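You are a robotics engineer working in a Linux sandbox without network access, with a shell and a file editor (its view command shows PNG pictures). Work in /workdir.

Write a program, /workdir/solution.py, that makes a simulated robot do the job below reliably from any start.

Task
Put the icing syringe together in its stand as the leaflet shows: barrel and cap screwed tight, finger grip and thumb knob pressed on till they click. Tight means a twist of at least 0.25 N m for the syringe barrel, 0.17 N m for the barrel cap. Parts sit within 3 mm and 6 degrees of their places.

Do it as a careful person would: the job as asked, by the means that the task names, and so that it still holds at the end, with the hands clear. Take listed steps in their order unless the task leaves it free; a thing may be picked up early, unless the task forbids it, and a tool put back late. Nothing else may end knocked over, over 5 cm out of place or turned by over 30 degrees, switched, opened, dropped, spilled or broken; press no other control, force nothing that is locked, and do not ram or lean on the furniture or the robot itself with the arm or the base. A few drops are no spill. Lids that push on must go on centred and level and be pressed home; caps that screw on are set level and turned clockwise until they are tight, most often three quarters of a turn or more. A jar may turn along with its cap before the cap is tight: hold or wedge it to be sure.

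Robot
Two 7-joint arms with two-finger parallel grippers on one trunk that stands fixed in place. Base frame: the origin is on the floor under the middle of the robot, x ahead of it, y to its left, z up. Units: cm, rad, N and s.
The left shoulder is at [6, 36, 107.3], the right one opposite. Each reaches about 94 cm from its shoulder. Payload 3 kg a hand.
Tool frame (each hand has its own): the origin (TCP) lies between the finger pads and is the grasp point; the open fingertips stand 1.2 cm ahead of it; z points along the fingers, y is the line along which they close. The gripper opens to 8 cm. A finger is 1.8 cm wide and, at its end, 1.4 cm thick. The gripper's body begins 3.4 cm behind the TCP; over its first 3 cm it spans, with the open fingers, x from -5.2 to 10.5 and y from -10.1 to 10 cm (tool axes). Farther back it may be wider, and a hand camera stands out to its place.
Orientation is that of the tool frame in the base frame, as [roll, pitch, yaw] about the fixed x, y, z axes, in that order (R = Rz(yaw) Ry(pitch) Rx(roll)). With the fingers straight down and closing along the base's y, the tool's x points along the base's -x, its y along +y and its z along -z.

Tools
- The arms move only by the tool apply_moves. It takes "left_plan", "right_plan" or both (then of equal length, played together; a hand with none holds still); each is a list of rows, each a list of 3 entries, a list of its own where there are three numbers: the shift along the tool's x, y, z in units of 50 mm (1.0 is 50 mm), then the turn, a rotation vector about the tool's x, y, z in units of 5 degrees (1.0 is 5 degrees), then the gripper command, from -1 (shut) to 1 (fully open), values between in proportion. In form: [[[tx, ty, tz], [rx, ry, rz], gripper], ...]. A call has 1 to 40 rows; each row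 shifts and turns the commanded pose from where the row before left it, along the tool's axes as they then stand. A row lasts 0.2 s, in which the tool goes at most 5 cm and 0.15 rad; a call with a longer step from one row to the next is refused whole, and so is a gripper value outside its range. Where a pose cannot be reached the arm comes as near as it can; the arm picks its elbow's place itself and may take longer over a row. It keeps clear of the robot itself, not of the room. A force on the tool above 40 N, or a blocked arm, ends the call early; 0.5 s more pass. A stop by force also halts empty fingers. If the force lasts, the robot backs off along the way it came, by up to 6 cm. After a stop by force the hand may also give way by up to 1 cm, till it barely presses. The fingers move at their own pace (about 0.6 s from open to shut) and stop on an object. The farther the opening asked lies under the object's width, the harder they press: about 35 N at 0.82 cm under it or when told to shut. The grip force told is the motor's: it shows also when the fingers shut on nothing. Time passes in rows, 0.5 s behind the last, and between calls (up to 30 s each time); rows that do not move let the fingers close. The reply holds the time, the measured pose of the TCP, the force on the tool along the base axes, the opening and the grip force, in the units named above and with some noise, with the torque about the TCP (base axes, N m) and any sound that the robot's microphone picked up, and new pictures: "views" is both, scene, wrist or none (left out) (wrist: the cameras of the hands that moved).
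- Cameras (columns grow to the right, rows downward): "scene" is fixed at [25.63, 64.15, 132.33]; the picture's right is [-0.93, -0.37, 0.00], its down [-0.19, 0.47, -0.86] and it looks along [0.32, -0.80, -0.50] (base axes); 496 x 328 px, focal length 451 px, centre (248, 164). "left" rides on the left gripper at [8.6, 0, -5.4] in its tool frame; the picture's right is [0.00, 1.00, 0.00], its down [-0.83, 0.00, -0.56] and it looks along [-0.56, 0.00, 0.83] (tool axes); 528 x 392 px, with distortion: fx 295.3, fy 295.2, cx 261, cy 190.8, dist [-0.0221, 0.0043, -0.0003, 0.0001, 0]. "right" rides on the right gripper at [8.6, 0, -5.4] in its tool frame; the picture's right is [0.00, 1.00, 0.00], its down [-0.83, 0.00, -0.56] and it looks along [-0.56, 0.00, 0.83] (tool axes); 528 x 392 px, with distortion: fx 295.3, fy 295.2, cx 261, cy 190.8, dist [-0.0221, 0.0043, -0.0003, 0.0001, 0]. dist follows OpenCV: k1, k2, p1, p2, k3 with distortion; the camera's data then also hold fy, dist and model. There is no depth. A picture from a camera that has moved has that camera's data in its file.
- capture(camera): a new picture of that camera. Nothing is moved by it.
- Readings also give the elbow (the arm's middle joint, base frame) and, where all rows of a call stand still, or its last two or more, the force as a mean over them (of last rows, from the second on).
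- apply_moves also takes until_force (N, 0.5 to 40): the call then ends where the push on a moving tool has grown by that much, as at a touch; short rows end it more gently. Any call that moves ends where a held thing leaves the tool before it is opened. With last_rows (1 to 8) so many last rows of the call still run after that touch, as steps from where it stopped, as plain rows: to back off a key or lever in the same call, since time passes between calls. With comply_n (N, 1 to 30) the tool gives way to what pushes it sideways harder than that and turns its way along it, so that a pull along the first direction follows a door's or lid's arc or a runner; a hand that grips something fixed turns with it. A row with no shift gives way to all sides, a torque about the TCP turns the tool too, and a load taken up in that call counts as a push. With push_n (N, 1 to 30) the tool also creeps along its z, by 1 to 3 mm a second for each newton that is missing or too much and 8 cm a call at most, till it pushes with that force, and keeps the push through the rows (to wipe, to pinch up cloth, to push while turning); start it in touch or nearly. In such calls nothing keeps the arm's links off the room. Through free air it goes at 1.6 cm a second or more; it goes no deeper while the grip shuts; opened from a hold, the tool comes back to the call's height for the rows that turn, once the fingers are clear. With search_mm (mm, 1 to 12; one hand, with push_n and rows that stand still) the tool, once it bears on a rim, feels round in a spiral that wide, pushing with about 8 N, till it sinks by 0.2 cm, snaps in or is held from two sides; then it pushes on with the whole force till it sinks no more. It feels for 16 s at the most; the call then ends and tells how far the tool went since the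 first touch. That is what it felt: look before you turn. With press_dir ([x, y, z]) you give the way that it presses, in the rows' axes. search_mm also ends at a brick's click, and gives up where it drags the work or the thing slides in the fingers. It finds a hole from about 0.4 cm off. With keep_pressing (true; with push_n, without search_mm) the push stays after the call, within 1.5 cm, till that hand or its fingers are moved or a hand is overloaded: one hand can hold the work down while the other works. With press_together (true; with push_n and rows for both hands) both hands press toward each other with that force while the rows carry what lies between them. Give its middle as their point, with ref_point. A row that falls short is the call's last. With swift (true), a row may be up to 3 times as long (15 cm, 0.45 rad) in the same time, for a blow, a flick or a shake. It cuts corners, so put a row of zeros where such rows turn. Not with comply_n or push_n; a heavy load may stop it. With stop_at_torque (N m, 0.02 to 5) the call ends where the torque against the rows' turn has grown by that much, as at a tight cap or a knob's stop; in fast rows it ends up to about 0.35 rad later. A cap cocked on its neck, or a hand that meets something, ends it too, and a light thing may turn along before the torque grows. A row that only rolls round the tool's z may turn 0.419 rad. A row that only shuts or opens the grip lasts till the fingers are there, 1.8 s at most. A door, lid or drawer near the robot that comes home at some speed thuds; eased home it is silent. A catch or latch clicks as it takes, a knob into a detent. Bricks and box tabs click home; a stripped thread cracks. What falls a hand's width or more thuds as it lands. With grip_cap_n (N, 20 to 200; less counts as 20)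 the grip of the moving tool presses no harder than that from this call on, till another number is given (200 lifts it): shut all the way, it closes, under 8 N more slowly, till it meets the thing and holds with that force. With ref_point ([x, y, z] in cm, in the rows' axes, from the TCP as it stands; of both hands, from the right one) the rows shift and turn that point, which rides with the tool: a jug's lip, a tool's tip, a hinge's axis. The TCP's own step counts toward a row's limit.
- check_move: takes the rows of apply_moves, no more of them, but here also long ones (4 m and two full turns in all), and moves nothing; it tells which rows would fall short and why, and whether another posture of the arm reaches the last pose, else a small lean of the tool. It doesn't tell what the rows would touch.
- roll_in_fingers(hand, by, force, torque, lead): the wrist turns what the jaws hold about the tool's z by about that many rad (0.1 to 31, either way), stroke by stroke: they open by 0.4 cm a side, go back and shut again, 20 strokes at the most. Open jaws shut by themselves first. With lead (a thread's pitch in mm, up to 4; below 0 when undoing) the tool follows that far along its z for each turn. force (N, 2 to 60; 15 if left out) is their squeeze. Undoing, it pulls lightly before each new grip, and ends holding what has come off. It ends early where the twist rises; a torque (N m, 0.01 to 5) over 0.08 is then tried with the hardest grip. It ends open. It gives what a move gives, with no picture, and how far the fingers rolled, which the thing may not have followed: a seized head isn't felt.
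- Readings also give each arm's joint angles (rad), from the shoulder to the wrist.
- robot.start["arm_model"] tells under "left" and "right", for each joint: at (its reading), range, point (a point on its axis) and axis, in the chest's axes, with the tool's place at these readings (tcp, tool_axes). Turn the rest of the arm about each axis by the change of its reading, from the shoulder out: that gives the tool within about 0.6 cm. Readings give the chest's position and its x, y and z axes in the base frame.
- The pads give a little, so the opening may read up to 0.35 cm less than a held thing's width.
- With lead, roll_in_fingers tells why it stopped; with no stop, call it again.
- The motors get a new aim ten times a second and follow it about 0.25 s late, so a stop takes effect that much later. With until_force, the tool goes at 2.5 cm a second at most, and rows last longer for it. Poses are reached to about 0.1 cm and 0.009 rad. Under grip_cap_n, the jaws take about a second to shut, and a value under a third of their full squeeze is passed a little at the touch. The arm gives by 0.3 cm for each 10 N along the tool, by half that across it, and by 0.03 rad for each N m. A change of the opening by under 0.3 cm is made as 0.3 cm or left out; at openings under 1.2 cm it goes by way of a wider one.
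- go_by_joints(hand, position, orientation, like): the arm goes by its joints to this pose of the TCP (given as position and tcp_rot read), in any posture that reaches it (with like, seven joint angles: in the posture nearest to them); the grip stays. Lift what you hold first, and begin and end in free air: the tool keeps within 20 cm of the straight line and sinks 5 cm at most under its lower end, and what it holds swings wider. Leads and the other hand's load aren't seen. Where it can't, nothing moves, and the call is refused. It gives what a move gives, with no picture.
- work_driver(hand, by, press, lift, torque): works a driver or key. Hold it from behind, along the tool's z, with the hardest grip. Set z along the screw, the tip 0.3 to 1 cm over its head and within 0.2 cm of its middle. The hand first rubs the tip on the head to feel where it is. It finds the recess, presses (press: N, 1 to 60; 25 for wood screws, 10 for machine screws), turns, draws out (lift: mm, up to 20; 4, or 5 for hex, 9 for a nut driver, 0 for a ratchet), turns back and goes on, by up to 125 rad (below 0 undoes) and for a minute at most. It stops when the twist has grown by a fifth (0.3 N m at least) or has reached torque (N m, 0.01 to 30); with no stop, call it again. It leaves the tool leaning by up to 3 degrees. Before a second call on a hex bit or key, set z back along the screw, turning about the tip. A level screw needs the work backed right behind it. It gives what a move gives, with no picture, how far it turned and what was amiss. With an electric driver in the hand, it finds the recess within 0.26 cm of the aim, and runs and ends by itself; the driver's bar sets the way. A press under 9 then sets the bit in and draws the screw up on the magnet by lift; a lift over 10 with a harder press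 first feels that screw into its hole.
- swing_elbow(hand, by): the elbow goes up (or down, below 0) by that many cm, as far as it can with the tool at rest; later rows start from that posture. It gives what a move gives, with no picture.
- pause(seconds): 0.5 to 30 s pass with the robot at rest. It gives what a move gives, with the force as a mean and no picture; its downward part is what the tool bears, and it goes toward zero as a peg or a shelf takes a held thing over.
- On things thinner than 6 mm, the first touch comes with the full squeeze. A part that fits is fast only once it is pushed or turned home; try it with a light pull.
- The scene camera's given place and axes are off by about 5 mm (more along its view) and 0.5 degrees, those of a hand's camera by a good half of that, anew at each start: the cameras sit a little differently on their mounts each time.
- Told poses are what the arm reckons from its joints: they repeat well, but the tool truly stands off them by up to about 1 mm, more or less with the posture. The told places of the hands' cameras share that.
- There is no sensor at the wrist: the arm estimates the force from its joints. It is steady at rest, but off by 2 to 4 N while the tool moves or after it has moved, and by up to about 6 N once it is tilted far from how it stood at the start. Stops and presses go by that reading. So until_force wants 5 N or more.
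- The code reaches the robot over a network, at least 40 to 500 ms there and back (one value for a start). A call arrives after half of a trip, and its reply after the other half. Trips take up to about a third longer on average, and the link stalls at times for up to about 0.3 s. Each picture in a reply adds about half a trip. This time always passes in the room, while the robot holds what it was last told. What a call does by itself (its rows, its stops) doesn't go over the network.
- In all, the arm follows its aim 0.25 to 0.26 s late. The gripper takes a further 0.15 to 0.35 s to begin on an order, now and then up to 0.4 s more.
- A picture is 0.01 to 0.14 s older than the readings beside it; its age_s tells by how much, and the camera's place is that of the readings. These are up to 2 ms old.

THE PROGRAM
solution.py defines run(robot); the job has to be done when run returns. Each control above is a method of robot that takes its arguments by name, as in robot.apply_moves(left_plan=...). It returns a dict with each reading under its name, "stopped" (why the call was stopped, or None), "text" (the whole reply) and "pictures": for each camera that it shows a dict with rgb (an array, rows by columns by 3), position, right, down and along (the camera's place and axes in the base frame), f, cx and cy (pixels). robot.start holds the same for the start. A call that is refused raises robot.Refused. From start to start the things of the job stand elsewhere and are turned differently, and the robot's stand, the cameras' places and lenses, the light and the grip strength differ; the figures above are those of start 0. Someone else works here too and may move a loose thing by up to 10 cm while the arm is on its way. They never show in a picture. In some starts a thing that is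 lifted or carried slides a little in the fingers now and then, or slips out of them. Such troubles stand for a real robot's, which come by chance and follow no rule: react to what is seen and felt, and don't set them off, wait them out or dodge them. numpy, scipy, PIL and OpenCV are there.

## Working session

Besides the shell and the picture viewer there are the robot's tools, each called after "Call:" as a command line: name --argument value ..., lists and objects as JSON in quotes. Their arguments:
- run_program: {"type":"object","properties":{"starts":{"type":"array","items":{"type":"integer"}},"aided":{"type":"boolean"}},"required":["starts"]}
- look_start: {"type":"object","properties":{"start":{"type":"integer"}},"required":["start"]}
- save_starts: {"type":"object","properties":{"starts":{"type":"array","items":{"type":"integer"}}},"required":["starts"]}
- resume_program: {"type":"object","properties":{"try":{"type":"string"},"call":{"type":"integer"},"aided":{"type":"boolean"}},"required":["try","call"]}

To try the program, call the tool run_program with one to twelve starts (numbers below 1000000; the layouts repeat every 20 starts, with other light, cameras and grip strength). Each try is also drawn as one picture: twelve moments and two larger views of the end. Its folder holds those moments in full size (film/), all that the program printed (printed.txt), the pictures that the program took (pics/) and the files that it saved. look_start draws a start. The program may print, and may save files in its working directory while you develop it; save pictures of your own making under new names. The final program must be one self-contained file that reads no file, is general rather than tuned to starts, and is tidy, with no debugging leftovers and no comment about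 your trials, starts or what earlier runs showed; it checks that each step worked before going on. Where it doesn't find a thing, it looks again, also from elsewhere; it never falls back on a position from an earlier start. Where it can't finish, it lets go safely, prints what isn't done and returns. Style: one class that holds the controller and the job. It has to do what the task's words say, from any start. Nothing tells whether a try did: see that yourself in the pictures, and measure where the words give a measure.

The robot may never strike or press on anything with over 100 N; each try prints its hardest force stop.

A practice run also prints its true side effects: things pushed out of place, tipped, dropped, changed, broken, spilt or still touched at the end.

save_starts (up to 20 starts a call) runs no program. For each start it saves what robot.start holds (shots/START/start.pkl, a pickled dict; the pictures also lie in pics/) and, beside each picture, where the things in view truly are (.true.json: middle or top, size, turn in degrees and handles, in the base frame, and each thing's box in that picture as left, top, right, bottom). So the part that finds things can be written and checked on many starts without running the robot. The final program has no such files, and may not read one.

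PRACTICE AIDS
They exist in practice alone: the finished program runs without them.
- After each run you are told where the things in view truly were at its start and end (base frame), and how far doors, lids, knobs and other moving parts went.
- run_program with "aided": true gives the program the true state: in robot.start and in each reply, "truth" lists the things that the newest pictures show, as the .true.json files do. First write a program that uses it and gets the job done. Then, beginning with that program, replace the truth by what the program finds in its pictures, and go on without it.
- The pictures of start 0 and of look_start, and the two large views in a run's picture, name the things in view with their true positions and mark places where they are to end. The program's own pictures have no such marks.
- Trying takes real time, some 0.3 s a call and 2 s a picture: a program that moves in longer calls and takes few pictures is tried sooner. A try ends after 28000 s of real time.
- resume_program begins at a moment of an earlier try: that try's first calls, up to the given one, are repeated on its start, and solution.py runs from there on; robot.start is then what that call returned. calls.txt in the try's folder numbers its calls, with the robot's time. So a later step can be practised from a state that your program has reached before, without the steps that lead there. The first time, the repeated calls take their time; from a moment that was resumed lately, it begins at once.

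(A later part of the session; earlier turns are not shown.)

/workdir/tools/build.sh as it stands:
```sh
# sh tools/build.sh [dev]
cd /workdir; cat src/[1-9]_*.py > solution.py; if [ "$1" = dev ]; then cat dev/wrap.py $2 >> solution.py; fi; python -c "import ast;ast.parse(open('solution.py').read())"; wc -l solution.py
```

```bash
cd /workdir; for s in 309 349 369 389 509 529 549 569; do echo "=== $s"; sed -n '/mount nozzle/,$p' runs/046_start$s/log.txt | grep  "plan\|!!\|UNW\|track.*nozzle\|check\|until_force': 7" | cut -c1-170 | head -24; done; grep "!!" runs/046_start349/log.txt
```

```text
=== 309
  UNWOUND [45.0, -30.0, 114.01] [0.044, -0.518, 0.093, 2.403, 0.047, 1.255, 0.11]
  plan right kind 0 slant 60 op 3.3 cost 5.7 rest None (0.1s)
  track True nozzle at [70.81, 22.74, 76.97] tilt 0.0 yaw -2.2 m 0.67 sh 1.00 | true [70.7, 22.8, 76.8] t0 y171 (0.0s)
  #93 t186 {'until_force': 7} [70.14, 22.81, 79.67] F [-3.2, -0.4, 2.4] op 3.33 0.0  
=== 349
  plan right kind 0 slant 62 op 3.0 cost 5.7 rest None (1.1s)
  track True nozzle at [70.6, 22.73, 76.86] tilt 0.0 yaw -10.8 m 0.65 sh 1.00 | true [70.7, 22.8, 76.8] t0 y171 (0.0s)
  #104 t175 {'until_force': 7} [70.06, 22.75, 79.58] F [-1.3, 0.0, -2.7] op 3.02 0.1  
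=== 369
  plan left kind 0 slant 57 op 3.0 cost 7.3 rest None (1.0s)
  track True nozzle at [70.66, 22.79, 76.98] tilt 0.0 yaw -0.9 m 0.63 sh 1.00 | true [70.7, 22.8, 76.8] t0 y171 (0.0s)
  #89 t166 {'until_force': 7} [69.95, 22.75, 79.9] F [-0.7, -1.4, 0.8] op 2.88 0.1  
=== 389
  plan left kind 0 slant 58 op 3.0 cost 7.5 rest None (5.8s)
  track True nozzle at [70.64, 22.81, 76.95] tilt 0.0 yaw 6.0 m 0.70 sh 1.00 | true [70.7, 22.8, 76.8] t0 y171 (0.0s)
  #87 t152 {'until_force': 7} [69.91, 22.79, 79.77] F [-0.6, -1.2, 0.3] op 2.88 0.1  
=== 509
  UNWOUND [45.01, -30.0, 113.95] [0.045, -0.518, 0.093, 2.405, 0.045, 1.251, 0.108]
  plan right kind 0 slant 51 op 3.0 cost 5.2 rest None (1.2s)
  track True nozzle at [70.63, 22.79, 76.97] tilt 0.0 yaw -3.7 m 0.67 sh 1.00 | true [70.7, 22.8, 76.8] t0 y171 (0.0s)
  #94 t160 {'until_force': 7} [69.98, 22.78, 80.09] F [-1.6, 2.3, 0.8] op 2.93 0.0 stopped in row 7 (right hand): touch 
=== 529
  UNWOUND [45.02, -29.94, 113.94] [0.042, -0.518, 0.094, 2.407, 0.049, 1.25, 0.108]
  plan right kind 0 slant 45 op 3.3 cost 4.7 rest None (0.2s)
  track True nozzle at [70.78, 22.69, 76.83] tilt 0.0 yaw 0.2 m 0.39 sh 0.71 | true [70.7, 22.8, 76.8] t0 y171 (3.6s)
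  #91 t147 {'until_force': 7} [70.15, 22.67, 80.26] F [-1.9, 1.7, 2.3] op 3.28 0.1 stopped in row 7 (right hand): touch 
  !! reach_for RuntimeError('the fingers met something on their way to the nozzle')
  UNWOUND [45.01, -30.05, 113.95] [0.061, -0.517, 0.077, 2.405, 0.038, 1.255, 0.113]
  plan right kind 0 slant 51 op 3.3 cost 4.0 rest None (1.1s)
  track True nozzle at [70.76, 22.66, 76.81] tilt 0.0 yaw -0.8 m 0.44 sh 0.56 | true [70.7, 22.8, 76.8] t0 y171 (3.1s)
  #109 t187 {'until_force': 7} [70.14, 22.66, 79.72] F [0.5, 1.6, 3.1] op 3.28 0.1  
=== 549
  UNWOUND [44.99, -29.98, 113.93] [0.082, -0.517, 0.061, 2.405, 0.031, 1.251, 0.122]
  plan right kind 0 slant 60 op 3.3 cost 5.5 rest None (0.1s)
  track True nozzle at [70.56, 23.03, 77.02] tilt 0.0 yaw 0.9 m 0.65 sh 1.00 | true [70.7, 22.8, 76.8] t0 y171 (0.0s)
  #91 t184 {'until_force': 7} [69.93, 23.0, 79.73] F [-1.0, -0.9, 0.9] op 3.27 0.1  
=== 569
  UNWOUND [44.95, -29.96, 113.96] [0.056, -0.52, 0.084, 2.409, 0.044, 1.248, 0.113]
  plan right kind 0 slant 60 op 3.3 cost 5.7 rest None (0.1s)
  track True nozzle at [70.58, 22.78, 76.98] tilt 0.0 yaw 0.4 m 0.71 sh 1.00 | true [70.7, 22.8, 76.8] t0 y171 (0.0s)
  #91 t153 {'until_force': 7} [69.95, 22.84, 79.74] F [0.5, -2.2, 3.2] op 3.29 0.0  
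  !! close_on RuntimeError('the fingers did not close on the part')
```

```bash
cd /workdir && sh tools/build.sh && cp solution.py old/solution_047.py && rm -rf old/src_047 && cp -r src old/src_047 && python3 -m pyflakes solution.py 2>/dev/null | head; awk 'length>120' solution.py; tail -5 solution.py
```

```text
1802 solution.py
            print(f'Not done: parking the hand; {error}.')


def run(robot):
    SyringeJob(robot).run()
```

Call:
run_program --starts '[256,257,258,259,260,261,262,263,264,265,268,269]'

```text
start 256: the program ran to its end; ended at 655 s after 421 calls; force stops 0; side effects: none; picture: runs/047_start256/film.png
truly, at the start (base frame, cm): syringe stand middle [55.1, 12.5, 77.2], turned 163.0 degrees; nozzle ring middle [45.5, 32.8, 75.1], turned 84.0 degrees; star nozzle middle [42.4, 12.6, 76.8], turned 167.0 degrees; silicone seal middle [59.1, 34.8, 78.4], turned -100.0 degrees; syringe plunger middle [45.7, -13.6, 80.7], turned 150.0 degrees; syringe barrel middle [44.9, -6.5, 76.0], turned 47.0 degrees; barrel cap middle [42.7, 3.9, 75.4], turned 86.0 degrees; finger grip middle [55.5, -2.7, 75.3], turned -134.0 degrees; thumb knob middle [58.5, -10.2, 74.9], turned 121.0 degrees; syringe leaflet middle [71.5, 15.9, 88.3], turned -90.0 degrees; nozzle holder middle [58.4, 31.2, 76.2], turned -100.0 degrees; roller cage middle [49.5, 53.4, 74.9], turned -72.0 degrees
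truly, at the end (base frame, cm): syringe stand middle [54.8, 12.8, 77.2], turned 161.0 degrees; nozzle ring middle [54.8, 12.8, 80.7], turned 102.0 degrees; silicone seal middle [54.8, 12.7, 80.6], turned -37.0 degrees; syringe plunger middle [54.8, 12.8, 89.4], turned 149.0 degrees; syringe barrel middle [54.8, 12.8, 85.9], turned 120.0 degrees; barrel cap middle [54.8, 12.8, 91.1], turned -117.0 degrees; finger grip middle [54.8, 12.8, 92.7], turned -79.0 degrees; thumb knob middle [54.8, 12.8, 96.1], turned 128.0 degrees; bronze bush middle [42.0, 62.5, 74.9], turned -90.0 degrees; roller cage middle [49.5, 53.4, 74.9], turned -72.0 degrees; turntable foot middle [51.5, 75.0, 77.1], turned -90.0 degrees; centre knob middle [40.5, 85.5, 74.7], turned -90.0 degrees; turntable leaflet middle [71.8, 67.5, 88.3], turned -90.0 degrees

start 257: the program ran to its end; ended at 841 s after 442 calls; force stops 0; side effects: none; picture: runs/047_start257/film.png
truly, at the start (base frame, cm): syringe stand middle [55.8, 7.5, 77.2], turned 82.0 degrees; nozzle ring middle [64.0, 41.8, 75.1], turned -104.0 degrees; star nozzle middle [44.8, 28.1, 76.8], turned 118.0 degrees; silicone seal middle [55.2, 28.3, 78.4], turned -72.0 degrees; syringe plunger middle [44.1, 4.8, 80.7], turned 94.0 degrees; syringe barrel middle [44.4, 19.9, 76.0], turned 158.0 degrees; barrel cap middle [44.0, -4.0, 75.4], turned 78.0 degrees; finger grip middle [38.7, 10.3, 75.3], turned 82.0 degrees; thumb knob middle [40.4, -11.8, 74.9], turned -50.0 degrees; nozzle holder middle [56.3, 24.8, 76.2], turned -72.0 degrees; syringe leaflet middle [71.9, 12.0, 88.3], turned -90.0 degrees; light switch rocker middle [78.5, -5.0, 124.3], turned to 7.0 degrees (shut -7.0, open 7.0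); roller cage middle [49.5, 53.4, 74.9], turned -72.0 degrees
truly, at the end (base frame, cm): syringe stand middle [55.8, 7.5, 77.2], turned 84.0 degrees; nozzle ring middle [55.8, 7.5, 80.7], turned -156.0 degrees; silicone seal middle [55.8, 7.4, 80.6], turned -177.0 degrees; syringe plunger middle [55.8, 7.4, 89.4], turned 88.0 degrees; syringe barrel middle [55.8, 7.5, 85.9], turned 115.0 degrees; barrel cap middle [55.8, 7.5, 91.1], turned -102.0 degrees; finger grip middle [55.8, 7.5, 92.7], turned 83.0 degrees; thumb knob middle [55.8, 7.4, 96.1], turned -46.0 degrees; bronze bush middle [42.0, 62.5, 74.9], turned -90.0 degrees; roller cage middle [49.5, 53.4, 74.9], turned -72.0 degrees; turntable foot middle [51.5, 75.0, 77.1], turned -90.0 degrees; centre knob middle [40.5, 85.5, 74.7], turned -90.0 degrees; turntable leaflet middle [71.9, 67.5, 88.3], turned -90.0 degrees
truly, parts that move: light switch rocker turns from -7 (shut) to 7 (open) degrees: 7 at the start, 7 to 7 on the way, 7 at the end

start 258: the program ran to its end; ended at 622 s after 434 calls; force stops 0; side effects: none; picture: runs/047_start258/film.png
truly, at the start (base frame, cm): syringe stand middle [58.9, -7.9, 77.2], turned 79.0 degrees; nozzle ring middle [49.7, 18.5, 75.1], turned 173.0 degrees; star nozzle middle [59.4, -19.3, 76.8], turned 140.0 degrees; silicone seal middle [60.7, 11.7, 78.4], turned -81.0 degrees; syringe plunger middle [52.5, 11.1, 80.7], turned -50.0 degrees; syringe barrel middle [61.1, -26.3, 76.0], turned 4.0 degrees; barrel cap middle [46.3, -12.9, 75.4], turned -162.0 degrees; finger grip middle [45.3, 4.5, 75.3], turned -81.0 degrees; thumb knob middle [50.7, -22.1, 74.9], turned 107.0 degrees; nozzle holder middle [61.2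, 8.2, 76.2], turned -81.0 degrees; syringe leaflet middle [75.8, -8.3, 88.3], turned -90.0 degrees; roller cage middle [54.5, 33.4, 74.9], turned -72.0 degrees; turntable leaflet middle [76.8, 47.5, 88.3], turned -90.0 degrees
truly, at the end (base frame, cm): syringe stand middle [59.0, -7.7, 77.2], turned 78.0 degrees; nozzle ring middle [59.0, -7.7, 80.7], turned -164.0 degrees; star nozzle middle [59.0, -7.6, 79.8], turned 142.0 degrees; silicone seal middle [59.0, -7.6, 80.6], turned -108.0 degrees; syringe plunger middle [58.9, -7.7, 89.4], turned -57.0 degrees; syringe barrel middle [59.0, -7.7, 85.9], turned 77.0 degrees; barrel cap middle [59.0, -7.7, 91.1], turned 146.0 degrees; finger grip middle [59.0, -7.7, 92.7], turned -103.0 degrees; thumb knob middle [58.9, -7.7, 96.1], turned 175.0 degrees; centre knob middle [45.5, 65.5, 74.7], turned -90.0 degrees; bronze bush middle [47.0, 42.5, 74.9], turned -90.0 degrees; turntable foot middle [56.5, 55.0, 77.1], turned -90.0 degrees; small platter middle [55.0, 76.5, 74.9], turned -90.0 degrees

start 259: the program ran to its end; ended at 773 s after 404 calls; force stops 0; side effects: none; picture: runs/047_start259/film.png
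truly, at the start (base frame, cm): syringe stand middle [50.1, -13.9, 77.2], turned 2.0 degrees; nozzle ring middle [41.2, -1.9, 75.1], turned 113.0 degrees; star nozzle middle [54.1, -0.7, 76.8], turned 119.0 degrees; silicone seal middle [56.9, 15.0, 78.4], turned -101.0 degrees; syringe plunger middle [39.9, -8.7, 80.7], turned -173.0 degrees; syringe barrel middle [52.4, -24.9, 76.0], turned -18.0 degrees; barrel cap middle [58.7, -32.2, 75.4], turned -94.0 degrees; finger grip middle [46.2, 12.6, 75.3], turned 137.0 degrees; thumb knob middle [49.9, -33.9, 74.9], turned 128.0 degrees; nozzle holder middle [56.2, 11.5, 76.2], turned -101.0 degrees; syringe leaflet middle [71.4, -7.5, 88.3], turned -90.0 degrees; roller cage middle [49.5, 33.4, 74.9], turned -72.0 degrees
truly, at the end (base frame, cm): syringe stand middle [50.1, -13.8, 77.2], turned 5.0 degrees; nozzle ring middle [50.1, -13.8, 80.7], turned 123.0 degrees; star nozzle middle [50.1, -13.8, 79.8], turned 79.0 degrees; silicone seal middle [50.2, -13.8, 80.6], turned 140.0 degrees; syringe plunger middle [50.1, -13.8, 89.4], turned -173.0 degrees; syringe barrel middle [50.1, -13.8, 85.9], turned -57.0 degrees; barrel cap middle [50.1, -13.8, 91.1], turned 144.0 degrees; finger grip middle [50.1, -13.8, 92.7], turned 64.0 degrees; thumb knob middle [50.1, -13.8, 96.1], turned 134.0 degrees; centre knob middle [40.5, 65.5, 74.7], turned -90.0 degrees; turntable foot middle [51.5, 55.0, 77.1], turned -90.0 degrees; bronze bush middle [42.0, 42.5, 74.9], turned -90.0 degrees; small platter middle [50.0, 76.5, 74.9], turned -90.0 degrees; roller cage middle [49.5, 33.4, 74.9], turned -72.0 degrees

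start 260: the program ran to its end; ended at 735 s after 450 calls; force stops 0; side effects: none; picture: runs/047_start260/film.png
truly, at the start (base frame, cm): syringe stand middle [62.7, -2.8, 77.2], turned -88.0 degrees; nozzle ring middle [55.6, 10.5, 75.1], turned 36.0 degrees; star nozzle middle [48.7, 2.9, 76.8], turned 87.0 degrees; silicone seal middle [65.5, 20.8, 78.4], turned -79.0 degrees; syringe plunger middle [78.5, -25.6, 80.7], turned -179.0 degrees; syringe barrel middle [63.9, -19.5, 76.0], turned 81.0 degrees; barrel cap middle [52.6, -18.3, 75.4], turned 94.0 degrees; finger grip middle [49.9, -8.6, 75.3], turned -160.0 degrees; thumb knob middle [52.9, -25.0, 74.9], turned -157.0 degrees; nozzle holder middle [66.2, 17.3, 76.2], turned -79.0 degrees; syringe leaflet middle [81.6, 1.4, 88.3], turned -91.0 degrees; roller cage middle [59.5, 38.4, 74.9], turned -72.0 degrees
truly, at the end (base frame, cm): syringe stand middle [62.6, -2.7, 77.2], turned -87.0 degrees; nozzle ring middle [62.6, -2.7, 80.7], turned 34.0 degrees; star nozzle middle [62.6, -2.7, 79.8], turned 71.0 degrees; silicone seal middle [62.6, -2.7, 80.6], turned -91.0 degrees; syringe plunger middle [62.6, -2.7, 89.4], turned 180.0 degrees; syringe barrel middle [62.6, -2.7, 85.9], turned 96.0 degrees; barrel cap middle [62.6, -2.7, 91.1], turned -20.0 degrees; finger grip middle [62.6, -2.7, 92.7], turned -89.0 degrees; thumb knob middle [62.6, -2.7, 96.1], turned -168.0 degrees; centre knob middle [50.5, 70.5, 74.7], turned -90.0 degrees; bronze bush middle [52.0, 47.5, 74.9], turned -90.0 degrees; turntable foot middle [61.5, 60.0, 77.1], turned -90.0 degrees
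truly, parts that move: light switch rocker turns from -7 (shut) to 7 (open) degrees: 7 at the start, 7 to 7 on the way, 7 at the end

start 261: the program ran to its end; ended at 700 s after 463 calls; force stops 0; side effects: none; picture: runs/047_start261/film.png
truly, at the start (base frame, cm): syringe stand middle [53.3, -1.4, 77.2], turned -93.0 degrees; nozzle ring middle [41.0, 12.5, 75.1], turned -93.0 degrees; star nozzle middle [43.3, 22.9, 76.8], turned -137.0 degrees; silicone seal middle [54.9, 18.8, 78.4], turned -90.0 degrees; syringe plunger middle [60.0, -28.6, 80.7], turned 160.0 degrees; syringe barrel middle [48.9, -21.2, 76.0], turned 50.0 degrees; barrel cap middle [41.7, 0.5, 75.4], turned 58.0 degrees; finger grip middle [40.0, -8.4, 75.3], turned 86.0 degrees; thumb knob middle [63.4, -18.6, 74.9], turned -132.0 degrees; syringe leaflet middle [69.2, 6.6, 88.3], turned -91.0 degrees; nozzle holder middle [54.9, 15.2, 76.2], turned -90.0 degrees; turntable leaflet middle [71.8, 52.5, 88.3], turned -90.0 degrees; roller cage middle [49.5, 38.4, 74.9], turned -72.0 degrees; bronze bush middle [42.0, 47.5, 74.9], turned -90.0 degrees
truly, at the end (base frame, cm): syringe stand middle [53.3, -1.2, 77.2], turned -98.0 degrees; nozzle ring middle [53.4, -1.2, 80.7], turned -159.0 degrees; star nozzle middle [53.4, -1.2, 79.8], turned -136.0 degrees; silicone seal middle [53.3, -1.3, 80.6], turned -105.0 degrees; syringe plunger middle [53.4, -1.2, 89.4], turned 161.0 degrees; syringe barrel middle [53.4, -1.2, 85.9], turned 112.0 degrees; barrel cap middle [53.4, -1.2, 91.1], turned -33.0 degrees; finger grip middle [53.4, -1.2, 92.7], turned 82.0 degrees; thumb knob middle [53.4, -1.2, 96.1], turned -101.0 degrees; centre knob middle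 [40.5, 70.5, 74.7], turned -90.0 degrees; bronze bush middle [42.0, 47.5, 74.9], turned -90.0 degrees; turntable foot middle [51.5, 60.0, 77.1], turned -90.0 degrees; roller cage middle [49.5, 38.4, 74.9], turned -72.0 degrees; small platter middle [50.0, 81.5, 74.9], turned -90.0 degrees; turntable leaflet middle [71.8, 52.5, 88.3], turned -90.0 degrees

start 262: the program ran to its end; ended at 751 s after 433 calls; force stops 0; side effects: none; picture: runs/047_start262/film.png
truly, at the start (base frame, cm): syringe stand middle [55.0, 11.6, 77.2], turned -91.0 degrees; nozzle ring middle [47.5, -0.6, 75.1], turned -7.0 degrees; star nozzle middle [58.1, 24.8, 75.7], turned -52.0 degrees; silicone seal middle [53.6, 32.4, 78.4], turned -96.0 degrees; syringe plunger middle [45.5, 22.8, 80.7], turned 66.0 degrees; syringe barrel middle [56.7, -8.8, 76.0], turned -76.0 degrees; barrel cap middle [36.1, -1.9, 75.4], turned -42.0 degrees; finger grip middle [41.2, 31.6, 75.3], turned -13.0 degrees; thumb knob middle [48.2, -8.0, 74.9], turned -6.0 degrees; nozzle holder middle [53.2, 28.8, 76.2], turned -96.0 degrees; syringe leaflet middle [71.5, 6.9, 88.3], turned -90.0 degrees; roller cage middle [49.5, 53.4, 74.9], turned -72.0 degrees; bronze bush middle [42.0, 62.5, 74.9], turned -90.0 degrees
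truly, at the end (base frame, cm): syringe stand middle [55.1, 11.6, 77.2], turned -91.0 degrees; nozzle ring middle [55.1, 11.6, 80.7], turned -33.0 degrees; silicone seal middle [55.1, 11.7, 80.6], turned -120.0 degrees; syringe plunger middle [55.0, 11.7, 89.4], turned 62.0 degrees; syringe barrel middle [55.1, 11.6, 85.9], turned 101.0 degrees; barrel cap middle [55.1, 11.6, 91.1], turned 69.0 degrees; finger grip middle [55.1, 11.6, 92.7], turned -92.0 degrees; thumb knob middle [55.0, 11.7, 96.1], turned -11.0 degrees; bronze bush middle [42.0, 62.5, 74.9], turned -90.0 degrees; roller cage middle [49.5, 53.4, 74.9], turned -72.0 degrees; turntable foot middle [51.5, 75.0, 77.1], turned -90.0 degrees; centre knob middle [40.5, 85.5, 74.7], turned -90.0 degrees; turntable leaflet middle [71.8, 67.5, 88.3], turned -90.0 degrees

start 263: the program ran to its end; ended at 672 s after 425 calls; force stops 0; side effects: none; picture: runs/047_start263/film.png
truly, at the start (base frame, cm): syringe stand middle [42.0, 1.7, 77.2], turned -109.0 degrees; nozzle ring middle [44.4, 17.0, 75.1], turned 134.0 degrees; star nozzle middle [57.7, 2.7, 76.8], turned 15.0 degrees; silicone seal middle [54.6, 21.5, 78.4], turned -81.0 degrees; syringe plunger middle [37.9, -19.1, 80.7], turned 122.0 degrees; syringe barrel middle [52.8, -16.7, 76.0], turned 114.0 degrees; barrel cap middle [44.6, -12.4, 75.4], turned -81.0 degrees; finger grip middle [46.8, -28.4, 75.3], turned 143.0 degrees; thumb knob middle [67.1, -29.2, 74.9], turned 139.0 degrees; nozzle holder middle [55.2, 17.9, 76.2], turned -81.0 degrees; syringe leaflet middle [70.0, -2.8, 88.3], turned -88.0 degrees; roller cage middle [49.5, 38.4, 74.9], turned -72.0 degrees
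truly, at the end (base frame, cm): syringe stand middle [42.1, 1.7, 77.2], turned -115.0 degrees; nozzle ring middle [42.1, 1.7, 80.7], turned -177.0 degrees; star nozzle middle [42.1, 1.7, 79.8], turned 4.0 degrees; silicone seal middle [42.1, 1.6, 80.6], turned -94.0 degrees; syringe plunger middle [42.1, 1.6, 89.4], turned 125.0 degrees; syringe barrel middle [42.1, 1.7, 85.9], turned 108.0 degrees; barrel cap middle [42.1, 1.7, 91.1], turned 158.0 degrees; finger grip middle [42.1, 1.7, 92.7], turned -116.0 degrees; thumb knob middle [42.1, 1.6, 96.1], turned 137.0 degrees; centre knob middle [40.5, 70.5, 74.7], turned -90.0 degrees; bronze bush middle [42.0, 47.5, 74.9], turned -90.0 degrees; turntable foot middle [51.5, 60.0, 77.1], turned -90.0 degrees; roller cage middle [49.5, 38.4, 74.9], turned -72.0 degrees; small platter middle [50.0, 81.5, 74.9], turned -90.0 degrees; turntable leaflet middle [71.9, 52.5, 88.3], turned -90.0 degrees

start 264: the program ran to its end; ended at 933 s after 611 calls; force stops 0; side effects: none; picture: runs/047_start264/film.png
truly, at the start (base frame, cm): syringe stand middle [61.6, 9.2, 77.2], turned -90.0 degrees; nozzle ring middle [52.2, 21.2, 75.1], turned -169.0 degrees; star nozzle middle [55.3, -6.4, 76.8], turned -63.0 degrees; silicone seal middle [65.6, 28.6, 78.4], turned -89.0 degrees; syringe plunger middle [64.5, -17.8, 80.7], turned 51.0 degrees; syringe barrel middle [64.5, -4.4, 76.0], turned 75.0 degrees; barrel cap middle [51.6, 6.3, 75.4], turned -90.0 degrees; finger grip middle [52.6, -17.6, 75.3], turned -159.0 degrees; thumb knob middle [49.1, -8.6, 74.9], turned -93.0 degrees; nozzle holder middle [65.6, 25.0, 76.2], turned -89.0 degrees; syringe leaflet middle [80.0, 7.5, 88.3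], turned -91.0 degrees
truly, at the end (base frame, cm): syringe stand middle [61.7, 9.3, 77.2], turned -102.0 degrees; nozzle ring middle [61.7, 9.3, 80.7], turned -161.0 degrees; silicone seal middle [61.7, 9.3, 80.6], turned -87.0 degrees; syringe plunger middle [61.7, 9.3, 89.4], turned 43.0 degrees; syringe barrel middle [61.7, 9.3, 85.9], turned -162.0 degrees; barrel cap middle [61.7, 9.3, 91.1], turned 161.0 degrees; finger grip middle [61.7, 9.3, 92.7], turned -104.0 degrees; thumb knob middle [61.7, 9.3, 96.1], turned -96.0 degrees; bronze bush middle [52.0, 57.5, 74.9], turned -90.0 degrees; centre knob middle [50.5, 80.5, 74.7], turned -90.0 degrees; roller cage middle [59.5, 48.4, 74.9], turned -72.0 degrees; turntable foot middle [61.5, 70.0, 77.1], turned -90.0 degrees

start 265: the program ran to its end; ended at 664 s after 476 calls; force stops 1, the hardest at 42 N; side effects: none; picture: runs/047_start265/film.png
truly, at the start (base frame, cm): syringe stand middle [64.0, -8.0, 77.2], turned -90.0 degrees; nozzle ring middle [50.8, 2.2, 75.1], turned -178.0 degrees; star nozzle middle [57.8, 2.5, 75.7], turned 31.0 degrees; silicone seal middle [65.5, 11.2, 78.4], turned -102.0 degrees; syringe plunger middle [67.8, -25.0, 80.7], turned -106.0 degrees; syringe barrel middle [59.3, -33.1, 76.0], turned 45.0 degrees; barrel cap middle [70.7, -17.9, 75.4], turned -92.0 degrees; finger grip middle [54.0, 12.1, 75.3], turned 10.0 degrees; thumb knob middle [50.9, -29.6, 74.9], turned -63.0 degrees; nozzle holder middle [64.8, 7.7, 76.2], turned -102.0 degrees; syringe leaflet middle [81.9, -8.0, 88.3], turned -90.0 degrees; roller cage middle [59.5, 33.4, 74.9], turned -72.0 degrees
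truly, at the end (base frame, cm): syringe stand middle [64.0, -7.9, 77.2], turned -87.0 degrees; nozzle ring middle [64.0, -7.9, 80.7], turned -148.0 degrees; star nozzle middle [64.0, -7.9, 79.8], turned 53.0 degrees; silicone seal middle [64.0, -7.9, 80.6], turned -114.0 degrees; syringe plunger middle [63.9, -7.9, 89.4], turned -115.0 degrees; syringe barrel middle [64.0, -7.9, 85.9], turned 108.0 degrees; barrel cap middle [64.0, -7.9, 91.1], turned -149.0 degrees; finger grip middle [64.0, -7.9, 92.7], turned 93.0 degrees; thumb knob middle [63.9, -7.9, 96.1], turned -68.0 degrees; centre knob middle [50.5, 65.5, 74.7], turned -90.0 degrees; bronze bush middle [52.0, 42.5, 74.9], turned -90.0 degrees; turntable foot middle [61.5, 55.0, 77.1], turned -90.0 degrees

start 268: the program ran to its end; ended at 606 s after 416 calls; force stops 0; side effects: none; picture: runs/047_start268/film.png
truly, at the start (base frame, cm): syringe stand middle [49.1, -7.8, 77.2], turned 146.0 degrees; nozzle ring middle [41.9, 14.2, 75.1], turned 39.0 degrees; star nozzle middle [54.8, 25.1, 76.8], turned 141.0 degrees; silicone seal middle [52.6, 12.4, 78.4], turned -81.0 degrees; syringe plunger middle [35.8, -22.3, 80.7], turned -4.0 degrees; syringe barrel middle [51.6, -22.7, 76.0], turned 66.0 degrees; barrel cap middle [34.8, -14.9, 75.4], turned -13.0 degrees; finger grip middle [36.3, -0.8, 75.3], turned -75.0 degrees; thumb knob middle [41.9, -27.3, 74.9], turned -121.0 degrees; nozzle holder middle [53.2, 8.8, 76.2], turned -81.0 degrees; syringe leaflet middle [67.3, -3.9, 88.3], turned -90.0 degrees; light switch rocker middle [73.5, -20.0, 124.3], turned to 7.0 degrees (shut -7.0, open 7.0)
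truly, at the end (base frame, cm): syringe stand middle [49.2, -8.0, 77.2], turned 146.0 degrees; nozzle ring middle [49.2, -8.0, 80.7], turned 24.0 degrees; star nozzle middle [49.2, -8.0, 79.8], turned 134.0 degrees; silicone seal middle [49.2, -8.0, 80.6], turned -82.0 degrees; syringe plunger middle [49.2, -7.9, 89.4], turned -7.0 degrees; syringe barrel middle [49.2, -8.0, 85.9], turned 130.0 degrees; barrel cap middle [49.2, -8.0, 91.1], turned -67.0 degrees; finger grip middle [49.2, -8.0, 92.7], turned 85.0 degrees; thumb knob middle [49.2, -7.9, 96.1], turned -126.0 degrees; bronze bush middle [37.0, 47.5, 74.9], turned -90.0 degrees; centre knob middle [35.5, 70.5, 74.7], turned -90.0 degrees; turntable foot middle [46.5, 60.0, 77.1], turned -90.0 degrees; roller cage middle [44.5, 38.4, 74.9], turned -72.0 degrees; turntable leaflet middle [66.9, 52.5, 88.3], turned -90.0 degrees; small platter middle [45.0, 81.5, 74.9], turned -90.0 degrees
truly, parts that move: light switch rocker turns from -7 (shut) to 7 (open) degrees: 7 at the start, 7 to 7 on the way, 7 at the end

start 269: the program ran to its end; ended at 654 s after 412 calls; force stops 1, the hardest at 40 N; side effects: none; picture: runs/047_start269/film.png
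truly, at the start (base frame, cm): syringe stand middle [56.6, -1.1, 77.2], turned -86.0 degrees; nozzle ring middle [41.8, 11.7, 75.1], turned 126.0 degrees; star nozzle middle [70.7, 22.8, 76.8], turned 171.0 degrees; silicone seal middle [52.7, 21.6, 78.4], turned -86.0 degrees; syringe plunger middle [39.2, -26.8, 80.7], turned -50.0 degrees; syringe barrel middle [44.7, -0.8, 76.0], turned 112.0 degrees; barrel cap middle [58.6, -12.6, 75.4], turned -157.0 degrees; finger grip middle [47.0, -20.3, 75.3], turned -14.0 degrees; thumb knob middle [47.2, -9.8, 74.9], turned -176.0 degrees; nozzle holder middle [53.0, 18.0, 76.2], turned -86.0 degrees; roller cage middle [49.5, 38.4, 74.9], turned -72.0 degrees; syringe leaflet middle [71.9, -3.0, 88.3], turned -90.0 degrees; turntable leaflet middle [71.8, 52.5, 88.3], turned -90.0 degrees
truly, at the end (base frame, cm): syringe stand middle [56.6, -1.0, 77.2], turned -78.0 degrees; nozzle ring middle [56.6, -1.0, 80.7], turned 161.0 degrees; silicone seal middle [56.6, -1.1, 80.6], turned -162.0 degrees; syringe plunger middle [56.5, -1.0, 89.4], turned -49.0 degrees; syringe barrel middle [56.6, -1.0, 85.9], turned 131.0 degrees; barrel cap middle [56.6, -1.0, 91.1], turned 166.0 degrees; finger grip middle [56.6, -1.0, 92.7], turned 102.0 degrees; thumb knob middle [56.5, -1.0, 96.1], turned 177.0 degrees; centre knob middle [40.5, 70.5, 74.7], turned -90.0 degrees; bronze bush middle [42.0, 47.5, 74.9], turned -90.0 degrees; turntable foot middle [51.5, 60.0, 77.1], turned -90.0 degrees; roller cage middle [49.5, 38.4, 74.9], turned -72.0 degrees; small platter middle [50.0, 81.5, 74.9], turned -90.0 degrees; turntable leaflet middle [71.8, 52.5, 88.3], turned -90.0 degrees
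```

```bash
cd /workdir; for s in 256 257 258 259 260 261 262 263 264 265 268 269; do echo "$s: $(cat runs/047_start$s/printed.txt | tr '\n' ' ') | $(grep -c go_by runs/047_start$s/calls.txt) unwinds"; done; ls runs/047_start264 runs/047_start264/film; grep -v "check_move$\|apply_moves$\|capture$\|pause$" runs/047_start26[459]/calls.txt | cut -c1-200 | head -20
```

```text
256:  | 0 unwinds
257:  | 0 unwinds
258:  | 0 unwinds
259:  | 0 unwinds
260:  | 0 unwinds
261:  | 0 unwinds
262:  | 0 unwinds
263:  | 0 unwinds
264:  | 0 unwinds
265:  | 0 unwinds
268:  | 0 unwinds
269:  | 0 unwinds
runs/047_start264:
calls.txt
film
film.png
pics
printed.txt
solution.py

runs/047_start264/film:
00_0s.png
01_40s.png
02_98s.png
03_126s.png
04_165s.png
05_209s.png
06_302s.png
07_380s.png
08_475s.png
09_590s.png
10_834s.png
11_933s.png
```

View /workdir/runs/047_start264/film.png

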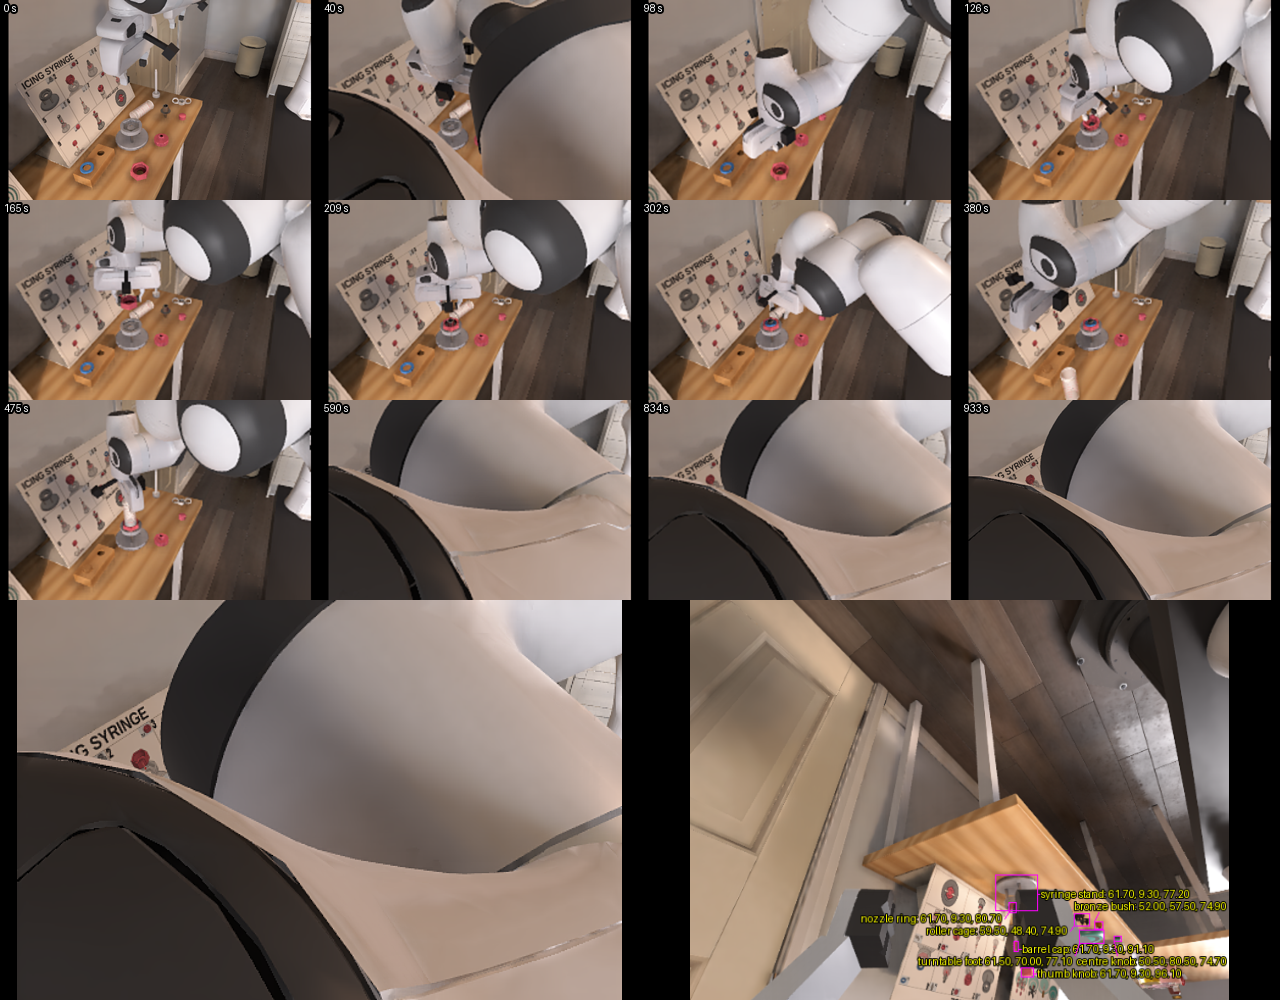

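```bash
cd /workdir; cmp solution.py old/solution_047.py && echo same; wc -l solution.py; ls runs | grep '^047'; ls runs/047_start264; ls tools; sed -n 1,60p tools/slips.py
```

```text
same
1802 solution.py
047_start256
047_start257
047_start258
047_start259
047_start260
047_start261
047_start262
047_start263
047_start264
047_start265
047_start268
047_start269
calls.txt
film
film.png
pics
printed.txt
solution.py
bench.py
build.sh
calib0.py
cam0.py
data.py
ed.py
handshape.py
knobflip.py
lg.sh
measure.py
mk.sh
mont.py
moved.py
ov.sh
plain.py
q6.py
r249.py
regress.py
replay.py
rp.py
shots.py
slips.py
tr.py
truth.py
tw.py
worlds.py
yaw.py
import glob,re,pickle,numpy as np
for f in sorted(glob.glob('runs/0[2-9]*/log.txt')):
    L=open(f).read().split('\n')
    for i,l in enumerate(L):
        if 'left the tool' in l:
            drop=any('DROP' in x for x in L[max(0,i-2):i])
            m=re.search(r'#(\d+) t\d+ (\{.*?\}) (\[.*?\]).*row (\d+)',l); name=re.search(r"the (\w+) slipped",L[i+1])
            if not name or drop: continue
            name=name[1]; p=np.array(eval(m[3])); end=None
            for x in L[i+1:i+60]:
                k=re.search(r'search True %s at .*true (\[.*?\]) t(\d+)'%name,x)
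                if k: end=np.array(eval(k[1])); t=k[2]; break
            ctx=[x.strip().split()[1] for x in L[:i] if x.strip().startswith('>')][-1]
            print(f.split('/')[1],name,ctx,'call',m[1],'row',m[4],m[2],p,'->',None if end is None else (end.tolist(),t,round(float(np.linalg.norm((end-p)[:2])),1)))
```

```bash
cd /workdir; for s in 256 257 258 259 260 261 262 263 264 265 268 269; do echo "== $s: $(wc -l < runs/047_start$s/calls.txt) calls; printed: $(cat runs/047_start$s/printed.txt | wc -c) bytes"; done; head -20 runs/047_start264/calls.txt | cut -c1-260
```

```text
== 256: 421 calls; printed: 0 bytes
== 257: 442 calls; printed: 0 bytes
== 258: 434 calls; printed: 0 bytes
== 259: 404 calls; printed: 0 bytes
== 260: 450 calls; printed: 0 bytes
== 261: 463 calls; printed: 0 bytes
== 262: 433 calls; printed: 0 bytes
== 263: 425 calls; printed: 0 bytes
== 264: 611 calls; printed: 0 bytes
== 265: 476 calls; printed: 0 bytes
== 268: 416 calls; printed: 0 bytes
== 269: 412 calls; printed: 0 bytes
1 0.1 s check_move
2 3.0 s apply_moves
3 3.0 s check_move
4 6.6 s apply_moves
5 6.7 s capture
6 6.8 s check_move
7 8.8 s apply_moves
8 8.9 s capture
9 9.0 s check_move
10 10.4 s apply_moves
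11 10.5 s capture
12 10.6 s check_move
13 12.1 s apply_moves
14 12.1 s capture
15 12.2 s check_move
16 16.0 s apply_moves
17 16.1 s check_move
18 18.6 s apply_moves
19 18.6 s capture
20 18.8 s check_move
```

```bash
cd /workdir; cat tools/mont.py; for s in 256 257 258 259 260 261 262 263 264 265 268 269; do echo "== $s: $(ls runs/047_start$s/pics | grep -c png) pics; $(awk '{print $4}' runs/047_start$s/calls.txt | sort | uniq -c | tr '\n' ' ' | tr -s ' ')"; done; ls runs/047_start264/pics | tail -30; awk 'NF>4' runs/047_start*/calls.txt | head -20
```

```text
import sys,pickle,numpy as np,cv2
def mont(ims,cols,scale=1.0,path='/workdir/view/a.png',labels=None):
    ims=[cv2.resize(i,None,fx=scale,fy=scale,interpolation=cv2.INTER_CUBIC) if scale!=1 else i.copy() for i in ims]
    h=max(i.shape[0] for i in ims); w=max(i.shape[1] for i in ims); rows=-(-len(ims)//cols)
    W=np.zeros((rows*h,cols*w,3),np.uint8)
    for k,i in enumerate(ims):
        i=np.ascontiguousarray(i)
        if labels: cv2.putText(i,str(labels[k]),(3,13),0,0.45,(0,0,0),3); cv2.putText(i,str(labels[k]),(3,13),0,0.45,(255,255,0),1)
        W[k//cols*h:k//cols*h+i.shape[0],k%cols*w:k%cols*w+i.shape[1]]=i
    cv2.imwrite(path,W[...,::-1])
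== 256: 74 pics;  246 apply_moves 71 capture 78 check_move 26 pause 
== 257: 70 pics;  263 apply_moves 67 capture 78 check_move 34 pause 
== 258: 76 pics;  252 apply_moves 73 capture 81 check_move 28 pause 
== 259: 70 pics;  234 apply_moves 67 capture 77 check_move 26 pause 
== 260: 74 pics;  270 apply_moves 71 capture 77 check_move 32 pause 
== 261: 78 pics;  272 apply_moves 75 capture 84 check_move 32 pause 
== 262: 74 pics;  254 apply_moves 71 capture 78 check_move 30 pause 
== 263: 72 pics;  251 apply_moves 69 capture 75 check_move 30 pause 
== 264: 121 pics;  336 apply_moves 118 capture 129 check_move 28 pause 
== 265: 85 pics;  276 apply_moves 82 capture 90 check_move 28 pause 
== 268: 70 pics;  245 apply_moves 67 capture 74 check_move 30 pause 
== 269: 70 pics;  244 apply_moves 67 capture 73 check_move 28 pause 
591_right.json
591_right.png
595_right.json
595_right.png
598_right.json
598_right.png
601_right.json
601_right.png
604_right.json
604_right.png
611_right.json
611_right.png
614_right.json
614_right.png
625_right.json
625_right.png
628_right.json
628_right.png
631_right.json
631_right.png
634_right.json
634_right.png
641_right.json
641_right.png
644_right.json
644_right.png
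652_right.json
652_right.png
655_right.json
655_right.png
```

```bash
cd /workdir; grep -n "^class \|    def \|^def " solution.py; sed -n '/    def run/,$p' solution.py | head -150
```

```text
23:def unit(v):
27:def turn(axis, degrees):
32:def exp(vector):
36:def log(matrix):
40:def frame(position=(0, 0, 0), axes=np.eye(3)):
48:def apply(pose, points):
52:def square(columns):
58:def angle(a, b):
62:def heading(v):
66:def wrap(degrees, period=360):
70:def aligned(pose, like, period):
76:def ramp(value, low, high):
83:def lathe(profile, place=np.eye(4), steps=36):
92:def prism(corners, x0, x1, pieces=1):
101:def block(x0, x1, y0, y1, z0, z1):
105:def faces(solids):
110:def skin(solids, gap):
121:def shape(solids, gap=0.45):
142:def hand_solids(opening):
185:def table_cells(points):
189:def make_view(picture, camera, opening, tool, held=()):
201:def altered(record, **changes):
205:def from_tool(view):
211:def project(view, points):
223:def sample(image, pixels, method=cv2.INTER_LINEAR):
228:def chroma(view):
234:def wood_chroma(views):
241:def colour_map(view, colour):
250:def open_pixels(view, screens):
260:def colour_layers(views, colour, screens):
266:    def layer(height):
275:def colour_match(layer, points, ground):
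293:def hidden(points, eye, quads):
305:def in_sight(points, view, others):
318:def outline(thing, view, others):
328:def edge_offsets(thing, view, index, spread):
351:def fit(things, views, others=(), spreads=(4, 3, 2, 1.5, 1, 0.8), cameras=()):
416:def make_thing(name, pose, slack=RESTING, model=None):
420:def middle_of(thing):
424:def lies(thing):
428:def upended(thing):
433:def difference(thing, pose):
439:def rested(thing, slack):
448:def lookalikes(colour, known):
455:def peaks(score, count, apart):
464:def best_of(scores):
469:def ranked(guesses, views, known, shown):
481:def search_table(name, views, known, table, grounds, model):
504:def search_stand(name, views, known, seat, reach):
521:def colour_patches(thing, views, known, chance):
535:def coverage(clouds, patches):
545:def search_round(thing, views, known):
567:def wood_cells(views, height=0):
573:def table_top(wood):
580:def find_leaflets(views, wood, seen):
601:def find_holder(seal, views, known):
610:def slid_home(barrel, views, known):
618:def barrel_upside(barrel, views, known):
632:def knob_upside(knob, views, known):
654:def make_arm(start, hand):
661:def forward(arm, joints):
672:def postures(arm, joints, start, goals):
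688:def wrist_room(arm, joints):
694:def stance(arm, poses):
704:def pose_of(stances):
708:def paced(corners, step):
716:def arch(heights, slope):
723:def pointing_down(position, yaw, tilt=0):
728:def raised(poses, by):
732:def spun(poses, point, degrees):
737:def map_cells(points):
742:def height_map(things, under=None):
750:def widened(heights, margin):
758:def hand_cloud(opening):
763:def lowest_tip(axes, opening):
773:def headroom(poses, cloud, maps):
784:def clearance(poses, cloud, maps):
789:def link_room(links, heights):
794:def brushes(poses, opening, thing):
808:def part(seat, mouth, holds, squeeze, tilts, slant=0, touch=6, short=0.35, play=0.28, shut=0):
838:class SyringeJob:
841:    def __init__(self, robot):
853:    def reading(self, name):
856:    def tool(self, hand=None):
860:    def rows(self, poses):
865:    def rolls(self, degrees, count):
869:    def send(self, rows, **options):
875:    def holding(self, width):
878:    def line(self, start, goal, step):
882:    def move(self, poses):
890:    def rise(self, by):
895:    def settle(self, goal):
902:    def descend(self, goal, force, step=0.4):
910:    def push(self, rows, force, **options):
914:    def set_opening(self, opening):
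918:    def close_on(self, width, squeeze, shut=0):
925:    def maps(self, without=(), margins=MARGINS):
929:    def cloud(self):
936:    def rate(self, hand, poses, cloud, maps, reserve=0):
951:    def cheapest(self, poses, cost):
956:    def way_to(self, goal):
981:    def unwind(self):
988:    def travel(self, goal, needed=True):
1000:    def park(self):
1004:    def use(self, hand):
1011:    def look(self):
1016:    def look_twice(self, pose, point):
1030:    def look_round(self, point, distance, count):
1045:    def look_at_stand(self):
1058:    def sweep(self):
1069:    def others(self, name):
1074:    def search(self, name, views, least=FAIR, near=(0, 0), within=np.inf, enough=1.2 * SURE):
1095:    def search_seat(self, name, views):
1099:    def complete(self, name, views):
1120:    def find(self, name):
1137:    def inspect(self, name):
1147:    def review(self, views, but=None):
1159:    def track(self, name, views):
1177:    def check_hold(self, views):
1194:    def survey(self):
1221:    def map_room(self, views):
1238:    def grasp_grid(self, name, density):
1245:    def grasps(self, name, density, margins):
1269:    def seat_pose(self, name, spin):
1274:    def seat_spin(self, name, hand, hold, width):
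1286:    def open_room(self, name):
1291:    def free_spots(self, name):
1300:    def rest_pose(self, name, hand, hold, width, tilt, spots, may_brush=False):
1319:    def direct_grasp(self, name, grasps):
1329:    def relay_grasp(self, name, grasps):
1340:    def plan_grasp(self, name, margins=MARGINS):
1351:    def lanes(self, name):
1368:    def fingertip_spots(self, thing, ahead, drags, count):
1382:    def plan_shove(self, name):
1408:    def plan_tipping(self, name):
1422:    def reach_for(self, name):
1454:    def shove(self, name, plan):
1465:    def pick(self, name):
1483:    def set_down(self):
1503:    def stack_shape(self):
1508:    def note_seated(self, name, spin):
1513:    def unseat(self, name):
1517:    def rod_tip(self, views):
1523:    def insert(self, name):
1562:    def offset_stand(self):
1568:    def height_over_seat(self):
1571:    def press_home(self, name):
1578:    def press_with_tips(self, name):
1593:    def mount(self, name):
1610:    def steady_twist(self):
1614:    def twist(self, rows, width, push):
1625:    def stroke(self, name, axis, degrees, push):
1646:    def reach_over(self, name):
1658:    def screw_barrel(self):
1671:    def screw_cap(self):
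1684:    def tighten_cap(self):
1712:    def is_home(self, thing, above):
1722:    def confirm(self, name):
1741:    def assemble(self, name):
1757:    def draw_back(self):
1764:    def attempt(self, step, *arguments):
1780:    def withdraw(self):
1786:    def run(self):
1801:def run(robot):
    def run(self):
        left = list(PARTS)
        try:
            self.attempt(self.survey)
            while left:
                self.attempt(self.assemble, left[0])
                left.pop(0)
        except RuntimeError as error:
            print(f'Not done: {", ".join(left)}; {error}.')
        try:
            self.attempt(self.withdraw)
        except RuntimeError as error:
            print(f'Not done: parking the hand; {error}.')


def run(robot):
    SyringeJob(robot).run()
```

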